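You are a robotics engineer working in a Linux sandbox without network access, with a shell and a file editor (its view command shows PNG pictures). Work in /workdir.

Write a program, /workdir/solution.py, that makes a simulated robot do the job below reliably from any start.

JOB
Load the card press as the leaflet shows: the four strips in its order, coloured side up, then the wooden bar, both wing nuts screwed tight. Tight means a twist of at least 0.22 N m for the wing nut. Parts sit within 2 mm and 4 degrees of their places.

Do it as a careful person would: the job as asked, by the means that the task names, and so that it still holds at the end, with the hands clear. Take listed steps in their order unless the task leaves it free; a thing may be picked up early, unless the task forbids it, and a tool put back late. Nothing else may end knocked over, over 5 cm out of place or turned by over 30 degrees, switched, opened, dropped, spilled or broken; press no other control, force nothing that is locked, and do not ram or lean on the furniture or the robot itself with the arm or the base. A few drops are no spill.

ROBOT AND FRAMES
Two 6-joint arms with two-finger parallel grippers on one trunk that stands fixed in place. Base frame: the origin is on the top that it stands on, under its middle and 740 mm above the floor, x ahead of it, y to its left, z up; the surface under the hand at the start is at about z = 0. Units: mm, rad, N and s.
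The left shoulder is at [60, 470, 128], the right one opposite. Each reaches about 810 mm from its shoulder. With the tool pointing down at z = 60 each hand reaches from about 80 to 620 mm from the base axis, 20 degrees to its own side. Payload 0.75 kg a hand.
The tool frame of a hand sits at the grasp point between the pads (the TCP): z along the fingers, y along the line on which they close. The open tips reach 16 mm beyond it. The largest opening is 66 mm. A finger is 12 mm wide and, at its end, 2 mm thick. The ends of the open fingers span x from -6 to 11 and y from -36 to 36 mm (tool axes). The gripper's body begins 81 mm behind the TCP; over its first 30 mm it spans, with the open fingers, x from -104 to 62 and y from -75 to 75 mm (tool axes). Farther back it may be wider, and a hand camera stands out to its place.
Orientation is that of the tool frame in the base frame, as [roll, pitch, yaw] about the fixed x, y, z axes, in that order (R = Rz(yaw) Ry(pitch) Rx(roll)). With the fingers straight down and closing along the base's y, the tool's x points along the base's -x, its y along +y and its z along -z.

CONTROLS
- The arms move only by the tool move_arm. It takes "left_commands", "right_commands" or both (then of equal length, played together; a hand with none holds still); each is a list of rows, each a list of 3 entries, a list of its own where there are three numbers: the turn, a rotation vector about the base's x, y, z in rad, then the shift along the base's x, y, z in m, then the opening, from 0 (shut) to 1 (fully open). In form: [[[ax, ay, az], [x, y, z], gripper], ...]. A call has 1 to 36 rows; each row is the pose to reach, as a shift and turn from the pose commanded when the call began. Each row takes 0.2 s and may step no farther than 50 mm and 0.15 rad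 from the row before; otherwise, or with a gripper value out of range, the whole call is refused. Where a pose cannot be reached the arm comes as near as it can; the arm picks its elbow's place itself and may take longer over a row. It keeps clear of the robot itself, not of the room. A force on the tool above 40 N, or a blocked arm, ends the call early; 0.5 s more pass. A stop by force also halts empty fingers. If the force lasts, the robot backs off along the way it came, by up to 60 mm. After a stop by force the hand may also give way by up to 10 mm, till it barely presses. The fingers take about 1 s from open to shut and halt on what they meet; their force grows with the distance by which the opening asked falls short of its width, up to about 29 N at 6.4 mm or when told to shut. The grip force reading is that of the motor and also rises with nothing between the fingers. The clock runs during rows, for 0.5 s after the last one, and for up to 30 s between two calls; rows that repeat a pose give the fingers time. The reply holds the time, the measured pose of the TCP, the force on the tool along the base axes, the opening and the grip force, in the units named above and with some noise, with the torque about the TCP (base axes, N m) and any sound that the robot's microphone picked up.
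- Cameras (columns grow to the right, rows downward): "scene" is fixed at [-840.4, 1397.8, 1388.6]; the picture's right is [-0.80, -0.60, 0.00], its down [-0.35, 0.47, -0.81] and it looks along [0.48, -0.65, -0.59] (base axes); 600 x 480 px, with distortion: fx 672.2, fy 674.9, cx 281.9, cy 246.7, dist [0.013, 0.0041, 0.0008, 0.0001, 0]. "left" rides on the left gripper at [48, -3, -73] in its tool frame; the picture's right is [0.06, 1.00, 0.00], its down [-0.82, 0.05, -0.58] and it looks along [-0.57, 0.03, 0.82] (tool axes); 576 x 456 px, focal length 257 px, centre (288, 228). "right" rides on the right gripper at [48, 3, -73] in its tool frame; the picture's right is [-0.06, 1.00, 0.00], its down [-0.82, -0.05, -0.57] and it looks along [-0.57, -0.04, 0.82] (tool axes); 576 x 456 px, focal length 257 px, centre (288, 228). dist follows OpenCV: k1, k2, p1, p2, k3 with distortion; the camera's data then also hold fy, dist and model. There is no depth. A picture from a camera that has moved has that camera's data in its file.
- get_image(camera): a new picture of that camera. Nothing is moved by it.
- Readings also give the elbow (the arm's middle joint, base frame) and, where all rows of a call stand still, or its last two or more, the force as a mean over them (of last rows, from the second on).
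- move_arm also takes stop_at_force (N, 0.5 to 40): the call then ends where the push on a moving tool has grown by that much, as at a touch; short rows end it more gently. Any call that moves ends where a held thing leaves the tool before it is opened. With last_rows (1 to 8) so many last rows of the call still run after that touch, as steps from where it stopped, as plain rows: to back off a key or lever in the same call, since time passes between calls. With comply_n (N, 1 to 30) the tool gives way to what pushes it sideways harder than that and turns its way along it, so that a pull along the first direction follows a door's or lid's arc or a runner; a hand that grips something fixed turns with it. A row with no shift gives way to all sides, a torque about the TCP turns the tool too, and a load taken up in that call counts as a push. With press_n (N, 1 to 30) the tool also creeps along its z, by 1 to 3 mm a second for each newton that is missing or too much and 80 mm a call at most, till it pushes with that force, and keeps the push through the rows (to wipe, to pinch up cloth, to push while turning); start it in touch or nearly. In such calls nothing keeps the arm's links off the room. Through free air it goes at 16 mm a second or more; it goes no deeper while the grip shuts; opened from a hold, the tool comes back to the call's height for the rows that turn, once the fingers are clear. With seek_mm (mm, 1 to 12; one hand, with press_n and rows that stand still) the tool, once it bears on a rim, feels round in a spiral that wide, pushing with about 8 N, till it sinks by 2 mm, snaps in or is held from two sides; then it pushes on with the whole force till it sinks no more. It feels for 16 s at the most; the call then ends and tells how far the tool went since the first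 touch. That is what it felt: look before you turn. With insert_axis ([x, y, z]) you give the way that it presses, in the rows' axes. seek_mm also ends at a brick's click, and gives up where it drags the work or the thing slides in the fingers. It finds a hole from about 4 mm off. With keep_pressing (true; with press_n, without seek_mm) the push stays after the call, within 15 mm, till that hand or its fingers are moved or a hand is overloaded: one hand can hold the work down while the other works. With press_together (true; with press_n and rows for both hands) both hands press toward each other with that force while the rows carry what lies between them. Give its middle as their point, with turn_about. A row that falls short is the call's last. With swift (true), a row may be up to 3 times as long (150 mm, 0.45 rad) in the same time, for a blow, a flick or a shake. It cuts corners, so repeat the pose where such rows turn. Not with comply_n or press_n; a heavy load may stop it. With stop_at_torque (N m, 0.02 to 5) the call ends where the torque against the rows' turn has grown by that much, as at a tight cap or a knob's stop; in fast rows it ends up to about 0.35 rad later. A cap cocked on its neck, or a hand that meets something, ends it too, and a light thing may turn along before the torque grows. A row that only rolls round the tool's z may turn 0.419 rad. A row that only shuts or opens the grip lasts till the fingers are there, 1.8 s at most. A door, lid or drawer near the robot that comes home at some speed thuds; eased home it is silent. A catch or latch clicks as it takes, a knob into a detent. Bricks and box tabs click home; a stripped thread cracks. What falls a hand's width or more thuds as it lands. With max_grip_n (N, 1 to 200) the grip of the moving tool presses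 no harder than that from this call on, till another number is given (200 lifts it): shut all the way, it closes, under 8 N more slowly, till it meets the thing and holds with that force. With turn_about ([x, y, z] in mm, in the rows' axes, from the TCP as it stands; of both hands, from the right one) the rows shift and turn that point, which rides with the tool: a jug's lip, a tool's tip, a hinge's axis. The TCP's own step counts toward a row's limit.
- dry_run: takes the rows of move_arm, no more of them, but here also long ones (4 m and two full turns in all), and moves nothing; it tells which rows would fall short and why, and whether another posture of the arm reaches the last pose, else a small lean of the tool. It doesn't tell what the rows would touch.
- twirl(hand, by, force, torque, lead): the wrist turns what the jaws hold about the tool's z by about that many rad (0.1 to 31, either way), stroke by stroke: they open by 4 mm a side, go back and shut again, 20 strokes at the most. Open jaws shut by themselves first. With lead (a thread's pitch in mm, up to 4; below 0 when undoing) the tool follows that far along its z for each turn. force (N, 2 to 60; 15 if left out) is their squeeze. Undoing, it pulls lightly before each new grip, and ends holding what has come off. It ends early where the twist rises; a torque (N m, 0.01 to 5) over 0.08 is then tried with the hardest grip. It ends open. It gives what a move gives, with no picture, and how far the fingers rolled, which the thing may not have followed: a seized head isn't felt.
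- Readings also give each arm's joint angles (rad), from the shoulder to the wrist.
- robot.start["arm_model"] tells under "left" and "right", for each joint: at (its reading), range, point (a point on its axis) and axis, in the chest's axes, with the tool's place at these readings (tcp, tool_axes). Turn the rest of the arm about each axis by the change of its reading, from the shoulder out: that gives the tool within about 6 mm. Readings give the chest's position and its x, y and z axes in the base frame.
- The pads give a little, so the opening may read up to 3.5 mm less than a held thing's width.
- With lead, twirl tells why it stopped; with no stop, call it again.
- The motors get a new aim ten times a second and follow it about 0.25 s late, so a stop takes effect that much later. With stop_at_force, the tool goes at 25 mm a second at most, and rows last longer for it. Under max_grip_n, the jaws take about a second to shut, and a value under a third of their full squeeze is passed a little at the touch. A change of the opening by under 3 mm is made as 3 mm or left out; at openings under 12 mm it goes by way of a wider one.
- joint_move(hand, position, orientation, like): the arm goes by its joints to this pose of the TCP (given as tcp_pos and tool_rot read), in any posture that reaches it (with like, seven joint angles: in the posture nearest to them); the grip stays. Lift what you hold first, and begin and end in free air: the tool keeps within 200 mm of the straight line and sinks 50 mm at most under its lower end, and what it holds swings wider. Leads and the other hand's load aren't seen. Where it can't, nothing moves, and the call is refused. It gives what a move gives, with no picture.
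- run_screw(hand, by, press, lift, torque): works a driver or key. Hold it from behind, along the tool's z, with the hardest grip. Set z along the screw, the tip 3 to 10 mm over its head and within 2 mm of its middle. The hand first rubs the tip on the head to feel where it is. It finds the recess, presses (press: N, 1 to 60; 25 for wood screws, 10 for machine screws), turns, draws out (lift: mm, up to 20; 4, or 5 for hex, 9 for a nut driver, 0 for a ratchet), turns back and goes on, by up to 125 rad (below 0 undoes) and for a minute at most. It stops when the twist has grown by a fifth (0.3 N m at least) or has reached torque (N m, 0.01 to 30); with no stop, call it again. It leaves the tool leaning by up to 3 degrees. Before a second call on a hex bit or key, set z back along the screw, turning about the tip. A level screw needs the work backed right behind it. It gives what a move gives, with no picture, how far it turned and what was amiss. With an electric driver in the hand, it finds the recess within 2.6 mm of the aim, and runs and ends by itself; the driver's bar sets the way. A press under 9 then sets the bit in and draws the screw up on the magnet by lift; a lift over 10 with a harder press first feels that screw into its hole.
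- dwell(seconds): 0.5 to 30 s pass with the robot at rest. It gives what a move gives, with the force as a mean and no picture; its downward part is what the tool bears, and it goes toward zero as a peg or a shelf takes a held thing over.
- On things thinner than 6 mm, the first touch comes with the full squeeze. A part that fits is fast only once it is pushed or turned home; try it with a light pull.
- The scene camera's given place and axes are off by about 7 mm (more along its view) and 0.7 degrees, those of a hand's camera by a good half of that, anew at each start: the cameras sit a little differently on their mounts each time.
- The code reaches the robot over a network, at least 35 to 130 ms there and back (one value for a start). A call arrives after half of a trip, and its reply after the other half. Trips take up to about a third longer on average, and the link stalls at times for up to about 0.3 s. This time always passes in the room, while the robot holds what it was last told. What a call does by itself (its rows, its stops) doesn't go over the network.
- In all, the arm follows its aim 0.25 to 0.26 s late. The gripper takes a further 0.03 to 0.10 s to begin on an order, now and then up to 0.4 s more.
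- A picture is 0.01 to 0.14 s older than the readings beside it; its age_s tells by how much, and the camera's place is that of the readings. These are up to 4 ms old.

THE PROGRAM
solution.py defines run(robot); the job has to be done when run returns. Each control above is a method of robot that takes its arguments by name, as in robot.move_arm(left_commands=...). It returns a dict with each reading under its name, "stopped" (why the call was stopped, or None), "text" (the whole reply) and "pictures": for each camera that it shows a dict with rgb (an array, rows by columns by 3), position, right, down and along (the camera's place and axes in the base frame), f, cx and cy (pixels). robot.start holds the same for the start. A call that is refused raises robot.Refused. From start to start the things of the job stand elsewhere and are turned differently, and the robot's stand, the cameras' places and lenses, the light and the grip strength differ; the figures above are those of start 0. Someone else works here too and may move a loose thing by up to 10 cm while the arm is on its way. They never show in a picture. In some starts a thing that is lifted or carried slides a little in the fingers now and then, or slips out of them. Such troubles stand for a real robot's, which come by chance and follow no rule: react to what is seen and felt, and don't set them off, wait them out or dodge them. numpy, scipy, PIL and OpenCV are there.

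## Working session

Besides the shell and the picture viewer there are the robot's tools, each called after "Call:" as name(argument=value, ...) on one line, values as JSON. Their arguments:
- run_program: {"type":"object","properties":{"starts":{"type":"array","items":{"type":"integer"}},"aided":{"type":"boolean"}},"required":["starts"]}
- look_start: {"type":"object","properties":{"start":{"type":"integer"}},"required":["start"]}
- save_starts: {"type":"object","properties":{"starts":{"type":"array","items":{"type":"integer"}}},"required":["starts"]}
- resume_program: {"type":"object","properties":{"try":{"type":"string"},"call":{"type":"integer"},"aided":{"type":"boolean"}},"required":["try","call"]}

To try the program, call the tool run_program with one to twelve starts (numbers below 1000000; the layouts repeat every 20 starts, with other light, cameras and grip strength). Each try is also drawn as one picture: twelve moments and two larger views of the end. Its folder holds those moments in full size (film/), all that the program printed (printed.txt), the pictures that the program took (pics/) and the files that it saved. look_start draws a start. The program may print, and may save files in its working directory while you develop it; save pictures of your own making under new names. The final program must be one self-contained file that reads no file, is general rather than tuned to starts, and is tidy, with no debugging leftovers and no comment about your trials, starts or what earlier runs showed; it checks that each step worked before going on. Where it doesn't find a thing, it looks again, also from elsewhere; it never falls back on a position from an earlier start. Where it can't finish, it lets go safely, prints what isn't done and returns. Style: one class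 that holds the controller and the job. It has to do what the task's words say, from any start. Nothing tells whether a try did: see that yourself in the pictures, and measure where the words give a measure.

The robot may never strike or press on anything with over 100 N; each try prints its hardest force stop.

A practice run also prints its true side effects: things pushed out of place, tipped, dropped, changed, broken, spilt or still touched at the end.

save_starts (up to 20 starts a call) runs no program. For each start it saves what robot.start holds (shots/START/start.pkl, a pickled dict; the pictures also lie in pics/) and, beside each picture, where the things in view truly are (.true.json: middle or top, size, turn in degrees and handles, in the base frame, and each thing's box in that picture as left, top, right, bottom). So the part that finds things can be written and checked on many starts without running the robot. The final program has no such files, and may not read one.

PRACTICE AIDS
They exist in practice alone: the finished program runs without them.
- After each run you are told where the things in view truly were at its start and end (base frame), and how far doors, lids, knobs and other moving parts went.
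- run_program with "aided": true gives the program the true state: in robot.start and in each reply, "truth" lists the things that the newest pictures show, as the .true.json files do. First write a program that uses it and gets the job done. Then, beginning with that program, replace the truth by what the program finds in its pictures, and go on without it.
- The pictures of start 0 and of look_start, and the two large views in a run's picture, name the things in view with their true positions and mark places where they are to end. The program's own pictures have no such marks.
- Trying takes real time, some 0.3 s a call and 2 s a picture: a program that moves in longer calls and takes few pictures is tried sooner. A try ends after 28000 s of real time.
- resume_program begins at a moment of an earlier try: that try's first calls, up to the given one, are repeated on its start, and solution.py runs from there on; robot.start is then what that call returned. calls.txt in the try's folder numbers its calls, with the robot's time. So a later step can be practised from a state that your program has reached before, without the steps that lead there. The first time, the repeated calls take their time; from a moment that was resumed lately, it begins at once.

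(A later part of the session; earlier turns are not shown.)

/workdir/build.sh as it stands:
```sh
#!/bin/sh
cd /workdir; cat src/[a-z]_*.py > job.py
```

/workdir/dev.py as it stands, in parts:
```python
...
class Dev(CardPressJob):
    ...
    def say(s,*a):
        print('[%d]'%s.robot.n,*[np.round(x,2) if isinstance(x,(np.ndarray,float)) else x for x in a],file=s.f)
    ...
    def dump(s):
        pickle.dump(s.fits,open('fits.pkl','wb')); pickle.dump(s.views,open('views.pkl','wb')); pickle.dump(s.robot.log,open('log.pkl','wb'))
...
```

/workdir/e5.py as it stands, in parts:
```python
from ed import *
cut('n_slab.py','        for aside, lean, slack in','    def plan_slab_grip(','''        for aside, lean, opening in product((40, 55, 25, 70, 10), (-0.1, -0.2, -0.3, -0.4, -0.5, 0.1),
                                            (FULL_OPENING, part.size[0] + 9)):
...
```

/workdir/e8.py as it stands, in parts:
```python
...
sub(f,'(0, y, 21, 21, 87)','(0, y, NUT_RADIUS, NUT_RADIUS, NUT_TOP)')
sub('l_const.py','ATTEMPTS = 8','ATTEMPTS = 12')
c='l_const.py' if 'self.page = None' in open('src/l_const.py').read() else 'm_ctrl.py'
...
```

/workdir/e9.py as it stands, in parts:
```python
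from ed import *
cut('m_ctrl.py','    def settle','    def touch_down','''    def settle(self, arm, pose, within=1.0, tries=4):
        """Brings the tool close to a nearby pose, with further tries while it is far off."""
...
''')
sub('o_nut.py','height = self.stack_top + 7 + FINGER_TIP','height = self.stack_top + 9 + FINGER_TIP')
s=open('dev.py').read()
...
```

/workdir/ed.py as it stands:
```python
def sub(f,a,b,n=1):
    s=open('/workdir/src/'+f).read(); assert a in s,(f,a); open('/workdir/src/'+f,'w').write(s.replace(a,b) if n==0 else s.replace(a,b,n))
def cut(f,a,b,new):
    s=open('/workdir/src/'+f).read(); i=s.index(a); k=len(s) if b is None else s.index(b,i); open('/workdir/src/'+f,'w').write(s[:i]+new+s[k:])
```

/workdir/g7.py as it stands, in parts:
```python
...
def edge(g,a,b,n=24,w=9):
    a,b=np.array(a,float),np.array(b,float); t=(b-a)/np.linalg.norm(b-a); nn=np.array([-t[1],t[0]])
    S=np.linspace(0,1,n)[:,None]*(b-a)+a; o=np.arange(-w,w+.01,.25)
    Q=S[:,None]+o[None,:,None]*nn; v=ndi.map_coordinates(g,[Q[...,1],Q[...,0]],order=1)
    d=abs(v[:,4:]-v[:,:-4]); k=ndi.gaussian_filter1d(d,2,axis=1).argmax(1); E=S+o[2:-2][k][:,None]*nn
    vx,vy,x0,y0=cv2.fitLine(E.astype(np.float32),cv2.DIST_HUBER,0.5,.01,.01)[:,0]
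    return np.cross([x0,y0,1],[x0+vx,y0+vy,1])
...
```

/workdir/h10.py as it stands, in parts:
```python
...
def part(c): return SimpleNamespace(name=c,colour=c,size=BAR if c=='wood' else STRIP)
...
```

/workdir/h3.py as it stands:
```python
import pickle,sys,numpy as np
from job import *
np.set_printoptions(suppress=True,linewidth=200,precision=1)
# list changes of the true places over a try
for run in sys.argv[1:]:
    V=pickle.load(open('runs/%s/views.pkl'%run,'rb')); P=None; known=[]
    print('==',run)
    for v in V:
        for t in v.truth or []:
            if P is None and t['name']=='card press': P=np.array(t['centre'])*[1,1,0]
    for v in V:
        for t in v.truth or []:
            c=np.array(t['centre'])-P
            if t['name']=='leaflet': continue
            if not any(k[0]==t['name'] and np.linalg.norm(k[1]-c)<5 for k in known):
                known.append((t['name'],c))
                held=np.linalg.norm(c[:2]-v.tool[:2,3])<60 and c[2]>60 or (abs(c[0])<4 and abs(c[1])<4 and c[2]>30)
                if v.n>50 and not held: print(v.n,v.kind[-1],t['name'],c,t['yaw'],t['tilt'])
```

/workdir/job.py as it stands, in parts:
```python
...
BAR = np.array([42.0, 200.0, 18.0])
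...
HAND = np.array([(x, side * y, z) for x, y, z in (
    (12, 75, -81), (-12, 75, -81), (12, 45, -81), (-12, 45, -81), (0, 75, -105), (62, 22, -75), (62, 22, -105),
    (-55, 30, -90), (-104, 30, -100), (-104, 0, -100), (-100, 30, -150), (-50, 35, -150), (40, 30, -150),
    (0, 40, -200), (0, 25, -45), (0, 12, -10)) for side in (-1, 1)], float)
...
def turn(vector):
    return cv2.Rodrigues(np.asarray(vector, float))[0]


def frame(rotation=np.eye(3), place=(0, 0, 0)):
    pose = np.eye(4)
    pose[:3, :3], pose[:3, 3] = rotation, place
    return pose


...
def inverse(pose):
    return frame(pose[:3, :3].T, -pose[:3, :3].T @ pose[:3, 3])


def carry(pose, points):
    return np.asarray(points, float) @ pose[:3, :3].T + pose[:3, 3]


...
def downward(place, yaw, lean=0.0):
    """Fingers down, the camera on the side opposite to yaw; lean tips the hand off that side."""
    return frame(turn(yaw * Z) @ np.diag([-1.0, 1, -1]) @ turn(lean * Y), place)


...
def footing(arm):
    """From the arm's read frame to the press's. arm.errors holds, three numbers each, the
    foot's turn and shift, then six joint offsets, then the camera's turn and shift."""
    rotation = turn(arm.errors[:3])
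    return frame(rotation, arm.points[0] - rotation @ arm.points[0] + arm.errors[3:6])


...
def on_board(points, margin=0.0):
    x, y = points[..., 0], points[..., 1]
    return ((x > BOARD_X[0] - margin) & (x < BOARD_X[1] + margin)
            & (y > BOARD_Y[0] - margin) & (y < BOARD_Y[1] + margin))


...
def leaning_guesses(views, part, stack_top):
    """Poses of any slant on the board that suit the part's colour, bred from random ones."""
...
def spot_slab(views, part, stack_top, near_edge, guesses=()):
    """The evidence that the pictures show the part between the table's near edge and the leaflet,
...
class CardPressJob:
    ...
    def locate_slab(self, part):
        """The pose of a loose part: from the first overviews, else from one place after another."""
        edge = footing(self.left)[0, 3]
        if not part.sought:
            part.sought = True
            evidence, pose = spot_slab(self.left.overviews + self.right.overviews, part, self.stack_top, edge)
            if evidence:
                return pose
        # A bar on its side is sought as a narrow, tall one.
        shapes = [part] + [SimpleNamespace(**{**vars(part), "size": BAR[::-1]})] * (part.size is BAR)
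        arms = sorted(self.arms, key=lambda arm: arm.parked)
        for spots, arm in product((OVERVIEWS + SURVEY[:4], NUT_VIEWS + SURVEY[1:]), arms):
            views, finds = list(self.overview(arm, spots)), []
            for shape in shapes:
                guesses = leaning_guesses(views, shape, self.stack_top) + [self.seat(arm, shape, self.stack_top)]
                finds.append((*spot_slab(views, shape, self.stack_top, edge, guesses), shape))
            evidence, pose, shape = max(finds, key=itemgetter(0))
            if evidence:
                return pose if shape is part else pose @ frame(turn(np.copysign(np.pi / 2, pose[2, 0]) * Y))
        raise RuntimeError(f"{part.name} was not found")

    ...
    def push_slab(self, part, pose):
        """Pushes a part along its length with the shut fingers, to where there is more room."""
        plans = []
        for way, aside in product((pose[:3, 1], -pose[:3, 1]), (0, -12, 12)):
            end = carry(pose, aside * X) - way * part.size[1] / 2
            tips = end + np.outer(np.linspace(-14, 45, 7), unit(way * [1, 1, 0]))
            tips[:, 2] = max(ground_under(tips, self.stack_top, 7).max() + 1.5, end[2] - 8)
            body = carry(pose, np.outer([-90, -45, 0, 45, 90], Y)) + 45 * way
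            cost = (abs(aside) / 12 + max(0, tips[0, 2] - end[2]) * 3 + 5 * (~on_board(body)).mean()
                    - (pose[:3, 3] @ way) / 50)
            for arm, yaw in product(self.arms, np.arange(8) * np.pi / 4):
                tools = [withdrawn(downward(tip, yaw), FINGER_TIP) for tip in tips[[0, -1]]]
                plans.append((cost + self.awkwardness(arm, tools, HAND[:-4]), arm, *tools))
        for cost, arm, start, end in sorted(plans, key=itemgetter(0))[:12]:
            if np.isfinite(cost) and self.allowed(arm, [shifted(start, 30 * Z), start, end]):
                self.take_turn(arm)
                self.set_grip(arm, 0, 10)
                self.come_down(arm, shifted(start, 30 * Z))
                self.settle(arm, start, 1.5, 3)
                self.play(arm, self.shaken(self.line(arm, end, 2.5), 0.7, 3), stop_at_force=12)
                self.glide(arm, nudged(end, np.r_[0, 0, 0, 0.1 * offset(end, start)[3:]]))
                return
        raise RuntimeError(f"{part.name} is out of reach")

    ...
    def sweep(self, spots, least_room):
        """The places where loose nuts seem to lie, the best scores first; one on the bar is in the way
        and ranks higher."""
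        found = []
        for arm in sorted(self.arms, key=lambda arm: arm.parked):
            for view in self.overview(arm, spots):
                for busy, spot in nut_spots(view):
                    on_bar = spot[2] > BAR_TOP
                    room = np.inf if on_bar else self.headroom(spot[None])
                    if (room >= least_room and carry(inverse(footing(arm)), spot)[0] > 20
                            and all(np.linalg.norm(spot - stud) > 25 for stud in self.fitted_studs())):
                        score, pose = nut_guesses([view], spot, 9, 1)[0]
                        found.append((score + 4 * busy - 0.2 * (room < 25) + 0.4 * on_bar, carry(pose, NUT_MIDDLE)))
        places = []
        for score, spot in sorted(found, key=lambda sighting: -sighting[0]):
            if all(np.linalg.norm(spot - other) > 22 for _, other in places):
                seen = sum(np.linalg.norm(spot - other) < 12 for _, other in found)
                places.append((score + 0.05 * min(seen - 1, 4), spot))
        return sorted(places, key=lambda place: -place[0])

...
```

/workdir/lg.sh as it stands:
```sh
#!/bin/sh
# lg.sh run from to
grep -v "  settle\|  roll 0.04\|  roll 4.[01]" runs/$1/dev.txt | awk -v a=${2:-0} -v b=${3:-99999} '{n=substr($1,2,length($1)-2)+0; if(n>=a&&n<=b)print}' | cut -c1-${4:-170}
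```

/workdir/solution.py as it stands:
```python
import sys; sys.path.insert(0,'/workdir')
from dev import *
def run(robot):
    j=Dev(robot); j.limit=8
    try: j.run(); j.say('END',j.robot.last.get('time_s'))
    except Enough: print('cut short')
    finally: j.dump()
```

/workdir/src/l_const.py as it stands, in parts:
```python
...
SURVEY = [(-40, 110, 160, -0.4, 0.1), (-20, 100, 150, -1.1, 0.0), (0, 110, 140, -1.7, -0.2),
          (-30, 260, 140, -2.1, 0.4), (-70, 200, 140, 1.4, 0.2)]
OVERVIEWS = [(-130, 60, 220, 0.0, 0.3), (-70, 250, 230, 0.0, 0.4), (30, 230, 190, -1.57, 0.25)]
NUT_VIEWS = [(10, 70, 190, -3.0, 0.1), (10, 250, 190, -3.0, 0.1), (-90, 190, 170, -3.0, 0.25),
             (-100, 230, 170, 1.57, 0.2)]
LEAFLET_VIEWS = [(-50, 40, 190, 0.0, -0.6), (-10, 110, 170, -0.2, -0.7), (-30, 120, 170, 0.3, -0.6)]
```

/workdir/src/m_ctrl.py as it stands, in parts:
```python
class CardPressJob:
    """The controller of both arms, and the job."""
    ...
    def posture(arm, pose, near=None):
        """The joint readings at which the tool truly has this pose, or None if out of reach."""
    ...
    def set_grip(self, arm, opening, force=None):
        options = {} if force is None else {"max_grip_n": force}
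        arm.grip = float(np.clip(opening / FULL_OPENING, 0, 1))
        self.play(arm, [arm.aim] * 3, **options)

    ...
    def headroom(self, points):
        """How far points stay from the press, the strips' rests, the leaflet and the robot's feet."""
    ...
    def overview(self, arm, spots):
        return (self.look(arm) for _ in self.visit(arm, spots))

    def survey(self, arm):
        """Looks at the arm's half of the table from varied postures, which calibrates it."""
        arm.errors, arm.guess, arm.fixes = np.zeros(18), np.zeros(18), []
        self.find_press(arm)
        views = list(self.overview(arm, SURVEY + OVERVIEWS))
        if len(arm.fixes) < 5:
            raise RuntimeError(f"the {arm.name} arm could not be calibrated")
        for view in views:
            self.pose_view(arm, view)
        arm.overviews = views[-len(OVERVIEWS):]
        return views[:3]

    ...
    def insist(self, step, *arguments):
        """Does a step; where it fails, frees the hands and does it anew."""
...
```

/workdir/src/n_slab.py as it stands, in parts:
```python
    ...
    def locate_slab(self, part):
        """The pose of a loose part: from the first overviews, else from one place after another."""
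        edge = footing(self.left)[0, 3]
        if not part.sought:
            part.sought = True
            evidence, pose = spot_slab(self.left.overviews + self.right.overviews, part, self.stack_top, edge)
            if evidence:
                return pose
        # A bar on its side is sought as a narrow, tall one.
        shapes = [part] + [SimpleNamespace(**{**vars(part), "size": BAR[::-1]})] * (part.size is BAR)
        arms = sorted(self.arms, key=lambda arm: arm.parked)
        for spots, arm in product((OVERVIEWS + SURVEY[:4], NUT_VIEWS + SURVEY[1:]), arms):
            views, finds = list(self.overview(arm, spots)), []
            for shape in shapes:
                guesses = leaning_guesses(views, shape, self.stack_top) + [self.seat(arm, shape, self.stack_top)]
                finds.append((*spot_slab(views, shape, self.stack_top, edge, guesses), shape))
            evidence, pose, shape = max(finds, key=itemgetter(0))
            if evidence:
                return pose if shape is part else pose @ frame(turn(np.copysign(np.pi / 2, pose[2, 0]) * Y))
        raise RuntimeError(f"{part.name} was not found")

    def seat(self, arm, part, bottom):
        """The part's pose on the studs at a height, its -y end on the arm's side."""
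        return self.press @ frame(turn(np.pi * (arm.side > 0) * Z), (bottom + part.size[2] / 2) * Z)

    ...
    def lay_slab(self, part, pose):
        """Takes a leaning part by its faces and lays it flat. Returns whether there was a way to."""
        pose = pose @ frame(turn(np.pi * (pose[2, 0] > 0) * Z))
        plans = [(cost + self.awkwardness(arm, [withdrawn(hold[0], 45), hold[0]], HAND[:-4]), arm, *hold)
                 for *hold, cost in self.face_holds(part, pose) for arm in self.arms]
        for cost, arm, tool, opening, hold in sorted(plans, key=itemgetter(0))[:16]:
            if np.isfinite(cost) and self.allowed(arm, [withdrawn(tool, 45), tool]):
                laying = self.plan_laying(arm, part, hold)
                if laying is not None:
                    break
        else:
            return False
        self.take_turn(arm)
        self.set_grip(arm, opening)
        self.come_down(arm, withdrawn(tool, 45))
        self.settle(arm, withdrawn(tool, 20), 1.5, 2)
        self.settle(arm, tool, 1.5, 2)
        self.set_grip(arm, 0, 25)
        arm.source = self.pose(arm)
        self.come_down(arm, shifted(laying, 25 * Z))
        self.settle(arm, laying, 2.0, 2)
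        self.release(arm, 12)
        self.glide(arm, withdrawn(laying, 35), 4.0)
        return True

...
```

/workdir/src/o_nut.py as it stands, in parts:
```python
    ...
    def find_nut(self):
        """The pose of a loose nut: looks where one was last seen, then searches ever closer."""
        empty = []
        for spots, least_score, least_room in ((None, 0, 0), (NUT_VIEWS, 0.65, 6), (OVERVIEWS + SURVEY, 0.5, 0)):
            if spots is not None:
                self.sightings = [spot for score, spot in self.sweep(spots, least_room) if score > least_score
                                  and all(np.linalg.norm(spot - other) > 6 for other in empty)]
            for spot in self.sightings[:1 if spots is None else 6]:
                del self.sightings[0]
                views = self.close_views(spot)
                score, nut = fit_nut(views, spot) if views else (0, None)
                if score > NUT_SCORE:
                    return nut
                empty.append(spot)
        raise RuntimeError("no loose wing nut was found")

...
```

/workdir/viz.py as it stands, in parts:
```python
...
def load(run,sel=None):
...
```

```bash
cd /workdir; ./lg.sh 049_start1073 50 130 190; echo ......; ./lg.sh 049_start1073 215 460 190 | grep -v "not allowed" | head -70; python h3.py 049_start1073 | tail -20
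```

```text
[53] mark load_slab the red strip t= None
[53] located red [ -14.7 -240.3   18.9][-0.3 -0.4  0. ] truth [ -15. -240.   20.] yaw -90 tilt 0 z [18.0, 21.0]
[55]  hold right [  0.  -40.   -3.5] lean 0.4 66.0 raised 0.0
[63]  gripped [  0.6 -38.6  -2.9] 49.5 [ 1.2  1.3 -0.5]
[65]   right holes [ -14.6 -318.8   90.5  -16.  -158.9   89.3] slip [ 0.8 -0.1 -0.7] [-1.  -0.9  0.9] F [-0.5  0.  -1.2] 49.5
[67]   right holes [  4.5 -84.3  99.9   4.3  75.7 100.8] slip [-0.1  0.   0. ] [0.  0.  0.1] F [-2.9 -4.5 -0.8] 49.5
[72]  feel 1.4 miss [ 1.1  1.3 -7.3] [ 0.5 -0.2 -0. ] F [-0.5  0.5  0.6] open 49.5 9.1 
[73]   right holes [  1.  -78.5  68.2   0.6  81.4  74.6] slip [ 0.3 -1.8 -0.3] [-0.7  0.2 -1.1] F [-0.5  0.5  0.6] 49.5
[75]   right holes [ -0.  -79.2  84.5  -0.4  80.8  84.8] slip [-0.1  1.5  0.3] [ 0.4 -0.2  1.1] F [ 0.  0. -2.] 49.5
[79]  feel 1.8 miss [-0.5 -0.1 -4.1] [ 0.7 -0.5  0.2] F [-0.4 -0.3 -1.3] open 49.5 9.2 
[80]   right holes [ -0.3 -79.7  71.   -2.2  80.1  79.3] slip [ 0.  -2.3 -0.5] [-1.   0.4 -1.4] F [-0.4 -0.3 -1.3] 49.5
[82]   right holes [ -1.9 -81.3  79.3  -4.5  77.7  96.3] slip [ 0.4 -4.1 -0.4] [-1.1  0.2 -2.8] F [ 0.4 -0.8 -2. ] 49.5
[86]  feel 2.5 miss [-0.1  0.3 -3.5] [ 0.5 -0.4  0.3] F [-2.3 -3.4  0.1] open 49.5 8.0 
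[87]   right holes [ -0.3 -79.5  75.6   0.1  80.2  66.6] slip [-0.3  3.7  0.6] [ 0.6 -0.4  2.7] F [-2.3 -3.4  0.1] 49.5
[89]    low share held_slab [0.]
[89]   right holes [ -3.8 -76.9  97.6  -0.4  80.1  67. ] slip [1.  7.5 1.1] [ 1.9 -1.1  5.7] F [ 0.8  5.1 -2.4] 49.5
[93]  feel 1.8 miss [ 0.9  0.8 -2.9] [ 0.6 -0.3  0.1] F [-0.9 -0.4 -0.5] open 49.5 8.6 
[94]   right holes [  0.7 -79.   75.4   0.7  80.9  69.7] slip [ 0.6  2.6 -0.1] [ 0.7 -0.1  1.9] F [-0.9 -0.4 -0.5] 49.5
[96]    low share held_slab [0.54]
[96]   right holes [ -0.6 -77.8  94.8  -1.   80.3  70.2] slip [ 1.2  6.2 -0.5] [ 2.6 -0.2  4.3] F [ 1.5  3.6 -3.8] 49.5
[100]  feel 3.0 miss [ 1.2  0.9 -2.4] [ 0.9 -0.5 -0.2] F [0.3 0.4 0.5] open 49.5 8.6 
[101]    low share held_slab [0.6]
[101]   right holes [  1.5 -79.4  77.2  -0.4  80.3  67. ] slip [-0.3  4.5 -0.5] [2.3 0.5 2.4] F [0.3 0.4 0.5] 49.5
[102] TROUBLE the red strip would not go over the studs
[108] mark load_slab the red strip t= 243.9
[124] located red [ -14.  -195.2   23.7][ -1.3 -13.7 179.1] truth [ -14. -195.   24.] yaw -90 tilt 9 z [8.0, 40.0]
[125]  hold right [  0.  -40.   -3.5] lean 0.4 66.0 raised 0.0
......
[221]  gripped [  0.6 -39.9  -3.3] 49.5 [-0.7  0.2 -0.1]
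[223]   right holes [  73.6 -320.2   87.1   72.7 -160.2   86.1] slip [-0.3 -0.2 -0.2] [-1.5 -0.7  0.5] F [-0.3 -0.7 -2.4] 49.5
[225]   right holes [  0.3 -82.9  98.8   0.4  77.1  99.5] slip [-0.   0.   0.1] [ 0.  -0.1  0.1] F [-1.9 -3.8 -0.7] 49.5
[229]  feel 1.4 miss [ 1.1  0.4 -3.3] [ 0.8 -0.5 -0.2] F [-0.5 -0.1  0.8] open 49.5 8.3 
[230]   right holes [  0.8 -79.5  73.9   1.5  80.5  74.1] slip [ 0.2  0.7 -0. ] [ 0.  -0.   0.4] F [-0.5 -0.1  0.8] 49.5
[232]   right holes [  0.  -79.9  86.   -0.4  80.   91.5] slip [ 0.1 -2.7 -0.3] [-0.9  0.2 -1.9] F [ 1.1  0.4 -1.7] 49.5
[236]  feel 1.8 miss [ 0.5  0.6 -5.9] [ 0.4 -0.2 -0.1] F [1.3 1.6 0. ] open 49.5 8.7 
[237]   right holes [  0.2 -79.4  71.5   0.7  80.6  70.4] slip [ 0.3  0.8 -0. ] [ 0.1 -0.1  0.5] F [1.3 1.6 0. ] 49.5
[239]   right holes [  0.3 -79.5  53.5   0.2  80.5  55.6] slip [-0.1  0.1 -0. ] [-0.   0.1  0. ] F [0.3 0.7 0.6] 49.5
[241]   right holes [  0.4 -79.6  52.5   0.8  80.4  53. ] slip [-0.1  0.4 -0. ] [0.1 0.  0.3] F [0.1 0.2 0.1] 49.5
[243]   right holes [  0.6 -78.8  50.7   1.6  81.2  52.5] slip [-0. -0.  0.] [-0. -0. -0.] F [1.1 0.7 2.7] 49.5
[246] black stacked True
[246] mark load_slab the bar t= None
[246] located wood [-197.2  183.2   15.2][-2.6 -2.8 98.3] truth [-198.  183.   15.] yaw 8 tilt 4 z [0.0, 31.0]
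[249]  hold left [  0. -40.  -3.] lean 0.1 66.0 raised 0.0
[254]    low share pick_slab [1. 0.]
[254] TROUBLE the bar is not where it was seen
[256] mark load_slab the bar t= 608.2
[270] located wood [129.4 -36.4  18.4][  1.4 -82.8   1.6] truth [-279.  219.    9.] yaw 4 tilt 0 z [0.0, 18.0]
[272]  plan_laying left [ -7. -40.   0.] [93.1 -5.  53.2][-107.3  107.3  -33.8]
[283]  laid True
[283] TROUBLE the bar had to be moved to where the fingers get round it
[285] mark load_slab the bar t= 690.0
[301] located wood [129.1 -40.5  18.8][  0.3 -81.7   1.8] truth [-279.  219.    9.] yaw 4 tilt 0 z [0.0, 18.0]
[303]  plan_laying left [ -7. -40.   0.] [93.1 -5.  53.2][-107.3  107.3  -33.8]
[318]  laid True
[318] TROUBLE the bar had to be moved to where the fingers get round it
[320] mark load_slab the bar t= 789.9
[336] located wood [127.9 -36.6  19.7][  5.7 -83.    1.8] truth [-279.  219.    9.] yaw 4 tilt 0 z [0.0, 18.0]
[338]  plan_laying left [ -7. -40.   0.] [93.1 -5.  53.2][-107.3  107.3  -33.8]
[351]  laid True
[351] TROUBLE the bar had to be moved to where the fingers get round it
[353] mark load_slab the bar t= 884.7
[369] located wood [129.6 -40.4  18.6][  0.9 -84.2   1.7] truth [-279.  219.    9.] yaw 4 tilt 0 z [0.0, 18.0]
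[371]  plan_laying left [ -7. -40.   0.] [93.1 -5.  53.2][-107.3  107.3  -33.8]
[383]  laid True
[383] TROUBLE the bar had to be moved to where the fingers get round it
[385] mark load_slab the bar t= 973.6
[401] located wood [128.2 -26.5  19.1][  5.1 -83.5   1.8] truth [-279.  219.    9.] yaw 4 tilt 0 z [0.0, 18.0]
[403]  plan_laying left [ -7. -40.   0.] [93.1 -5.  53.2][-107.3  107.3  -33.8]
[417]  laid True
[417] TROUBLE the bar had to be moved to where the fingers get round it
[419] mark load_slab the bar t= 1069.8
[435] located wood [126.4 -22.2  20.8][  5.5 -83.    1.8] truth [-279.  219.    9.] yaw 4 tilt 0 z [0.0, 18.0]
[437]  plan_laying left [ -7. -40.   0.] [93.1 -5.  53.2][-107.3  107.3  -33.8]
[451]  laid True
[451] TROUBLE the bar had to be moved to where the fingers get round it
== 049_start1073
112 <genexpr> card strip [ -14. -195.   24.] -90.0 9
254 pick_slab press bar [-279.  219.    9.] 4.0 0
```

```bash
cd /workdir; cat > p3.py <<'E'
from ed import *
cut('n_slab.py','        # A bar on its side is sought','    def seat(','''        arms, batches = sorted(self.arms, key=lambda arm: arm.parked), []
        for spots, arm in product((OVERVIEWS + SURVEY[:4], self.near_views() + NUT_VIEWS, SURVEY + OVERVIEWS), arms):
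            batches.append(list(self.overview(arm, spots)))
            guesses = leaning_guesses(batches[-1], part, self.stack_top) + [self.seat(arm, part, self.stack_top)]
            evidence, pose = spot_slab(batches[-1], part, self.stack_top, edge, guesses)
            if evidence:
                return pose
        # A bar on its side is sought as a narrow, tall one.
        narrow = SimpleNamespace(colour=part.colour, size=BAR[::-1])
        for views in batches if part.size is BAR else []:
            evidence, pose = spot_slab(views, narrow, self.stack_top, edge,
                                       leaning_guesses(views, narrow, self.stack_top))
            if evidence and on_board(pose[:3, 3], -12):
                return pose @ frame(turn(np.copysign(np.pi / 2, pose[2, 0]) * Y))
        raise RuntimeError(f"{part.name} was not found")

''')
sub('n_slab.py','''        self.set_grip(arm, 0, 25)
        arm.source''','''        self.set_grip(arm, 0, 25)
        if arm.opening < part.size[2] - 4.5:
            raise RuntimeError(f"{part.name} was missed")
        arm.source''')
sub('m_ctrl.py','''    def survey(self, arm):
''','''    def near_views(self):
        """Places from which to see the table between the board and the robot."""
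        return [(x + footing(self.left)[0, 3], *rest) for x, *rest in NEAR_VIEWS]

    def survey(self, arm):
''')
sub('l_const.py','LEAFLET_VIEWS =','''# These count x from the robot's trunk.
NEAR_VIEWS = [(170, 170, 220, 1.57, 0.25), (170, 170, 220, -1.57, 0.25), (150, 190, 230, 0.0, 0.3)]
LEAFLET_VIEWS =''')
sub('o_nut.py','''        for spots, least_score, least_room in ((None, 0, 0), (NUT_VIEWS, 0.65, 6), (OVERVIEWS + SURVEY, 0.5, 0)):
''','''        for spots, least_score, least_room in ((None, 0, 0), (NUT_VIEWS, 0.65, 6), (OVERVIEWS + SURVEY, 0.5, 0),
                                               (self.near_views(), 0.5, 0)):
''')
E
python p3.py; ./build.sh; cat > k29.py <<'E'
from viz import *
import glob,re
for run in ('049_start1073','049_start1031','048_start1076','049_start1027'):
    f=max(glob.glob('runs/%s/state_*.pkl'%run),key=lambda f:int(re.findall(r'\d+',f)[-1]))
    j=CardPressJob.__new__(CardPressJob); j.__dict__.update(pickle.load(open(f,'rb')))
    for arm in j.arms:
        out=[]
        for x,y,z,yaw,lean in j.near_views():
            for closer in (0,30,60):
                p=downward([x,arm.side*(y+closer),z-closer/2],arm.side*yaw,lean); q=j.posture(arm,p)
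                if q is not None: out.append('%d room %.0f q %s'%(closer,j.headroom(carry(p,HAND)),q)); break
            else: out.append('NONE')
        print(j.P,arm.name,*out,sep=' | ')
E
python k29.py; cat > d3.py <<'E'
import sys,os; sys.path.insert(0,'/workdir')
from dev import *
def run(robot):
    j=Dev(robot,'/workdir/runs/049_start1073/state_256.pkl'); j.limit=5
    try:
        j.insist(j.load_slab,SimpleNamespace(name='bar',colour='wood',size=BAR,squeeze=25,sought=True))
        for arm in (j.right,j.left): j.insist(j.fasten,arm)
        j.say('ALL FASTENED')
    except (RuntimeError,Enough) as e: j.say('GAVE UP',e)
    finally: j.dump()
E
```

```text
[339.  95.   0.] | left | 0 room 46 q [ 0.97 -0.56  2.14  0.11  1.37  2.48] | 0 room 119 q [ 1.18 -0.26  1.91 -0.13  1.74 -0.44] | 0 room 84 q [ 0.91 -0.4   2.    0.21  1.74  0.88]
[339.  95.   0.] | right | 0 room 110 q [ 1.29  0.03  1.6  -0.01  1.3   2.81] | 0 room 91 q [ 1.35  0.37  1.12 -0.16  1.92 -0.27] | 0 room 119 q [1.22 0.17 1.39 0.19 1.72 1.2 ]
[389.  45.   0.] | left | 0 room 93 q [ 1.08 -0.39  2.01  0.06  1.31  2.62] | 0 room 150 q [ 1.22 -0.1   1.73 -0.16  1.74 -0.36] | 0 room 131 q [ 1.01 -0.24  1.85  0.18  1.7   1.01]
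[389.  45.   0.] | right | 0 room 149 q [ 1.14 -0.17  1.79  0.22  1.28  2.69] | 0 room 122 q [ 1.23  0.14  1.42  0.04  1.82 -0.34] | 0 room 155 q [ 1.07 -0.03  1.61  0.39  1.69  1.08]
[239.  -5.   0.] | left | 0 room 126 q [ 1.16 -0.28  1.91  0.14  1.25  2.71] | 0 room 134 q [ 1.26  0.03  1.58 -0.04  1.74 -0.31] | 0 room 164 q [ 1.08 -0.14  1.75  0.31  1.64  1.09]
[239.  -5.   0.] | right | 0 room 121 q [ 1.17 -0.31  1.94  0.11  1.24  2.71] | 0 room 136 q [ 1.28 -0.    1.62 -0.07  1.72 -0.31] | 0 room 160 q [ 1.09 -0.16  1.78  0.27  1.63  1.09]
[339.  -5.   0.] | left | 0 room 132 q [ 1.17 -0.25  1.88  0.06  1.24  2.72] | 0 room 133 q [ 1.28  0.06  1.55 -0.12  1.74 -0.3 ] | 0 room 171 q [ 1.1  -0.1   1.72  0.22  1.64  1.1 ]
[339.  -5.   0.] | right | 0 room 112 q [ 1.11 -0.27  1.9   0.08  1.31  2.64] | 0 room 137 q [ 1.23  0.03  1.58 -0.13  1.79 -0.37] | 0 room 152 q [ 1.04 -0.12  1.73  0.22  1.71  1.03]
```

```bash
cd /workdir; cp d3.py solution.py; python -c "import solution"
```

```text
(no output)
```

Call:
resume_program(try="049_start1073", call=256, aided=true)

```text
start 1073: the program ran to its end; ended at 1796 s after 445 calls; force stops 0; side effects: none; picture: runs/050_start1073/film.png
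truly, at the start (base frame, mm): card strip middle [324.0, -145.0, 20.0], turned -90.0 degrees; card strip middle [414.0, 335.0, 20.0], turned -90.0 degrees; card strip middle [324.0, 335.0, 20.0], turned -90.0 degrees; card strip middle [414.0, -145.0, 20.0], turned -90.0 degrees; press bar middle [141.0, 278.0, 15.0], turned 8.0 degrees; wing nut middle [180.0, -80.0, 16.0], turned 151.0 degrees; wing nut middle [195.0, -251.0, 16.0], turned 62.0 degrees; card press middle [339.0, 95.0, 43.0], turned -90.0 degrees; press board middle [319.0, 95.0, 9.0], turned -90.0 degrees; leaflet middle [591.0, 101.0, 133.0], turned -88.0 degrees
truly, at the end (base frame, mm): card strip middle [339.0, 95.0, 37.0], turned -90.0 degrees; card strip middle [340.0, 95.0, 40.0], turned -90.0 degrees; card strip middle [340.0, 96.0, 43.0], turned -90.0 degrees; card strip middle [340.0, 95.0, 46.0], turned -91.0 degrees; press bar middle [340.0, 95.0, 57.0], turned -90.0 degrees; wing nut middle [339.0, 15.0, 76.0], turned -15.0 degrees; wing nut middle [340.0, 175.0, 76.0], turned -108.0 degrees; card press middle [340.0, 95.0, 43.0], turned -90.0 degrees; press board middle [320.0, 95.0, 9.0], turned -90.0 degrees; leaflet middle [591.0, 101.0, 133.0], turned -88.0 degrees
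Trying again: bar had to be moved to where the fingers get round it
```

```bash
cd /workdir; cp job.py solution.py; R=$(ls -t runs | head -1); echo $R; ./lg.sh $R 0 9999 170 | grep -v "not allowed\|  roll\|boss" | head -90
```

```text
050_start1073
[256] mark load_slab bar t= 608.2
[301] located wood [-278.8  219.3    9.2][ 0.9 -0.3 93.7] truth [-279.  219.    9.] yaw 4 tilt 0 z [0.0, 18.0]
[313]  laid False
[319]  pushed
[319] TROUBLE bar had to be moved to where the fingers get round it
[321] mark load_slab bar t= 772.5
[366] located wood [-332.4  218.3    9. ][ 0.6 -0.4 91.9] truth [-332.  218.    9.] yaw 2 tilt 0 z [0.0, 18.0]
[367]  hold left [  0. -40.  -3.] lean 0.1 66.0 raised 0.0
[373]  gripped [ -0.2 -39.1  -3.4] 41.4 [ 0.  -1.  -0.2]
[375]   left holes [-412.   217.7   90.9 -252.1  224.    93.1] slip [-0.3 -0.3  0.2] [-0.  -0.1 -0.2] F [ 1.5 -0.2 -2.6] 41.4
[377]   left holes [ -3.3  81.1  95.5  -2.4 -78.9  94.4] slip [0.2 0.1 0. ] [-0.1 -0.1  0.2] F [-2.3  3.1 -2. ] 41.4
[380]  feel 1.4 miss [-0.3  0.1 -8.5] [-0.1 -0.1 -0.1] F [-1.1  1.  -1.6] open 41.4 22.0 
[381]   left holes [ -0.3  81.3  68.1  -0.7 -78.7  69.7] slip [-0.3 -0.4  0. ] [ 1.5  0.  -0.4] F [-1.1  1.  -1.6] 41.4
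[383]   left holes [  0.1  79.4  54.3  -0.4 -80.6  55.3] slip [ 0.1 -0.2  0. ] [-0.3 -0.  -0.1] F [-0.2  0.7  0.1] 41.4
[385]   left holes [ -0.5  79.4  50.4  -0.4 -80.6  50.1] slip [ 0.3  0.1 -0.1] [-0.6  0.   0.1] F [ 0.3 -1.5 -1. ] 41.4
[388] wood stacked True
[388] mark fasten right t= None
[394]  on_stud 0.08 [  1.5 -78.7  77.1] [  1.3 -79.5  87. ] yaw -105 tilt 5 roll 58 span 43 truth [-157. -176.   16.] yaw 151 tilt 90 z [2.0, 29.0]
[412] sightings ['1.14 [-157. -176.]', '1.07 [-142. -343.]', '0.38 [-292.  -48.]', '0.35 [-169.  356.]']
[420]  fit_nut 0.70 [-157.  -176.1   16.4] yaw 60 tilt 88 roll 16 span 151 truth [-157. -176.   16.] yaw 151 tilt 90 z [2.0, 29.0]
[422] plan [-140. -105.    8.] 120.0 1.7s
[426]  recheck 0.64 [-0.2  0.1 -0.6]
[433] pinch right miss [-1.5 -0.6  0.6] [-0.1  0.1  0.1] F [-0.3 -1.7 -0.1] open 8.7 22.6 
[440] set_down miss [-0.6 -0.8  1.2] [0.2 0.1 0. ] F [ 0.1  0.2 -0.9] open 8.7 22.9 
[451]  fit_nut 0.56 [-142.7 -107.6   18.4] yaw -114 tilt 3 roll 52 span -152 truth [-142. -108.   18.] yaw -151 tilt 0 z [8.0, 28.0]
[456]  recheck 0.77 [-0.1 -0.1 -0.6]
[463] pinch right miss [ 0.4 -0.1 -0.3] [ 0.2  0.  -0.1] F [-0.5 -1.1 -0.2] open 14.7 32.9 
[463] mark start_nut t= 1129.7
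[470]  feel 1.4 miss [-0.6 -0.3  0.4] [ 0.6 -0.4 -0.1] F [-0.7 -0.6  0. ] open 14.7 32.6 
[480]  feel 1.8 miss [-1.  -0.2 -3.7] [ 0.2 -0.2  0. ] F [-0.1 -1.1 -0.2] open 14.7 33.0 
[484] started [  0.58 -79.61  72.37] F [0.6 2.  0.2]
[484] mark screw t= 1204.9
[489]  on_stud 0.59 [  0.9 -79.9  73.2] [  0.9 -79.9  83.2] yaw -15 tilt 0 roll 50 span 125 truth [  0. -81.  83.] yaw 125 tilt 0 z [72.0, 93.0]
[548] TEXT ['stopped in row 31 (right hand): the torque grew by the amount asked; the commanded pose is now the measured one']
[566]  on_stud 0.51 [  0.6 -79.5  66.2] [  0.5 -79.6  76.2] yaw -156 tilt 0 roll 52 span 166 truth [  0. -80.  76.] yaw -15 tilt 0 z [66.0, 86.0]
[566] mark fasten left t= None
[571]  on_stud 0.10 [ 1.9 79.9 74.6] [ 1.5 80.7 84.5] yaw 116 tilt 6 roll -25 span 0 truth [  0. -80.  76.] yaw -15 tilt 0 z [66.0, 86.0]
[580]  fit_nut 0.73 [-143.4 -343.6   16.6] yaw -26 tilt 86 roll -19 span 63 truth [-143. -344.   16.] yaw 62 tilt 90 z [2.0, 29.0]
[582] plan [-115.   35.    8.] 15.0 4.1s
[585]  recheck 0.81 [0.2 0.2 0.7]
[592] pinch right miss [0.  0.3 0.1] [-0.1  0.3  0.2] F [0.5 0.  1.5] open 8.7 21.7 
[600] set_down miss [-0.5  0.1  0.9] [-0.  -0.1  0.3] F [ 0.1  2.4 -1. ] open 8.7 21.8 
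[611]  fit_nut 0.64 [-114.2   31.3   18. ] yaw -143 tilt 0 roll -13 span 114 truth [-114.   31.   18.] yaw 114 tilt 0 z [8.0, 28.0]
[616]  recheck 0.75 [-0.1  0.3 -0.3]
[624] pinch left miss [ 1.2 -0.3  0.2] [-0.  -0.2 -0.1] F [ 0.4 -0.7  2.3] open 14.7 33.2 
[624] mark start_nut t= 1567.4
[631]  feel 1.4 miss [-1.  -0.  -3.9] [-0.2 -0.1  0. ] F [-1.1  0.   0.5] open 14.7 32.8 
[635] started [ 0.26 78.87 71.86] F [ 1.7 -2.3 -0.2]
[635] mark screw t= 1604.5
[640]  on_stud 0.61 [-0.3 80.6 72.7] [-0.3 80.6 82.7] yaw -125 tilt 0 roll 33 span -1 truth [ 0. 80. 82.] yaw -1 tilt 0 z [72.0, 93.0]
[686] TEXT ['stopped in row 31 (left hand): the torque grew by the amount asked; the commanded pose is now the measured one']
[701]  on_stud 0.57 [ 0.9 80.  66.4] [ 0.7 80.3 76.4] yaw 132 tilt 2 roll 30 span 72 truth [ 1. 80. 76.] yaw -108 tilt 0 z [66.0, 86.0]
[701] ALL FASTENED
```

```bash
cd /workdir; cat > p3.py <<'E'
from ed import *
sub('n_slab.py','''        edge = footing(self.left)[0, 3]
        if not part.sought:''','''        edge = self.trunk_x() - 40
        if not part.sought:''')
sub('m_ctrl.py','''    def near_views(self):
''','''    def trunk_x(self):
        return footing(self.left)[0, 3]

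    def near_views(self):
''')
sub('m_ctrl.py','(x + footing(self.left)[0, 3], *rest)','(x + self.trunk_x(), *rest)')
sub('o_nut.py','''                    if (room >= least_room and carry(inverse(footing(arm)), spot)[0] > 20
''','''                    if (room >= least_room and spot[0] > self.trunk_x() + 20
''')
sub('n_slab.py','''            cost = (abs(aside) / 12 + max(0, tips''','''            if body[2, 0] < self.trunk_x() - 10:
                continue
            cost = (abs(aside) / 12 + max(0, tips''')
sub('n_slab.py','''to where there is more room."""''','''to where there is more room
        but not to the table's edge."""''')
E
python p3.py; ./build.sh; cp job.py solution.py; python - <<'E'
import ast,re,builtins
s=open('/workdir/solution.py').read(); t=ast.parse(s)
print(len(s.split('\n')),'lines; long:',[i+1 for i,l in enumerate(s.split('\n')) if len(l)>120])
names=[n.name for n in ast.walk(t) if isinstance(n,ast.FunctionDef)]+[x.id for n in t.body if isinstance(n,ast.Assign) for tt in n.targets for x in ast.walk(tt) if isinstance(x,ast.Name)]
print('unused',[n for n in names if len(re.findall(r'\b%s\b'%n,s))<2])
print('open/file',re.findall(r'\bopen\(|pickle|truth|import os|/workdir',s))
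for c in [n for n in t.body if isinstance(n,ast.ClassDef)]:
    for f in c.body:
        if isinstance(f,ast.FunctionDef):
            uses=any(isinstance(x,ast.Name) and x.id=='self' for x in ast.walk(f))
            static=bool(f.decorator_list)
            if uses==static: print('static?',f.name,uses)
print([l.strip() for l in s.split('\n') if l.strip().startswith('#') and '-----' not in l])
import solution
E
cp solution.py old/solution_v2.py
```

```text
1909 lines; long: []
unused ['__init__']
open/file []
["# Ways in which a nut comes to rest: the bore's tilt and the roll about it, in degrees.", "# The leaflet and the room behind it, as middle and half size in the page's frame.", "# Where the leaflet's steps 2 to 5 draw the strip that comes next, from the middle of its foot.", "# The printed colours as shares of the paper's.", '# Points on the outside of the gripper: on its rail, camera, motor and wrist, then on its fingers.', '# Boxes round what is fixed, as x, y, half width, half length and top: the board, the full stack,', "# the block, the deck, its brackets, the studs, the strips' rests and the room that the nuts take.", "# Posts round the trunk and the arms' feet, as x, y, radius and height in the base frame.", '# Lanes of the board beside the press, as x and a cost: the bar and the nuts tend to lie in the near one.', "# The opening at which the fingers straddle a nut's boss, how far they roll from there till", "# they meet its wings, and the wrist's roll at the end of a stroke.", '# Places to look from, for the left arm and mirrored for the right: x, y, z, yaw, lean.', "# These count x from the robot's trunk.", '# Rows count from the commanded pose, which a stop leaves in doubt.', '# A push makes the soft arm slide away from its foot.', '# A bar on its side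 is sought as a narrow, tall one.', '# One that balances on its wings is set down askew, so that it lies over.']
```

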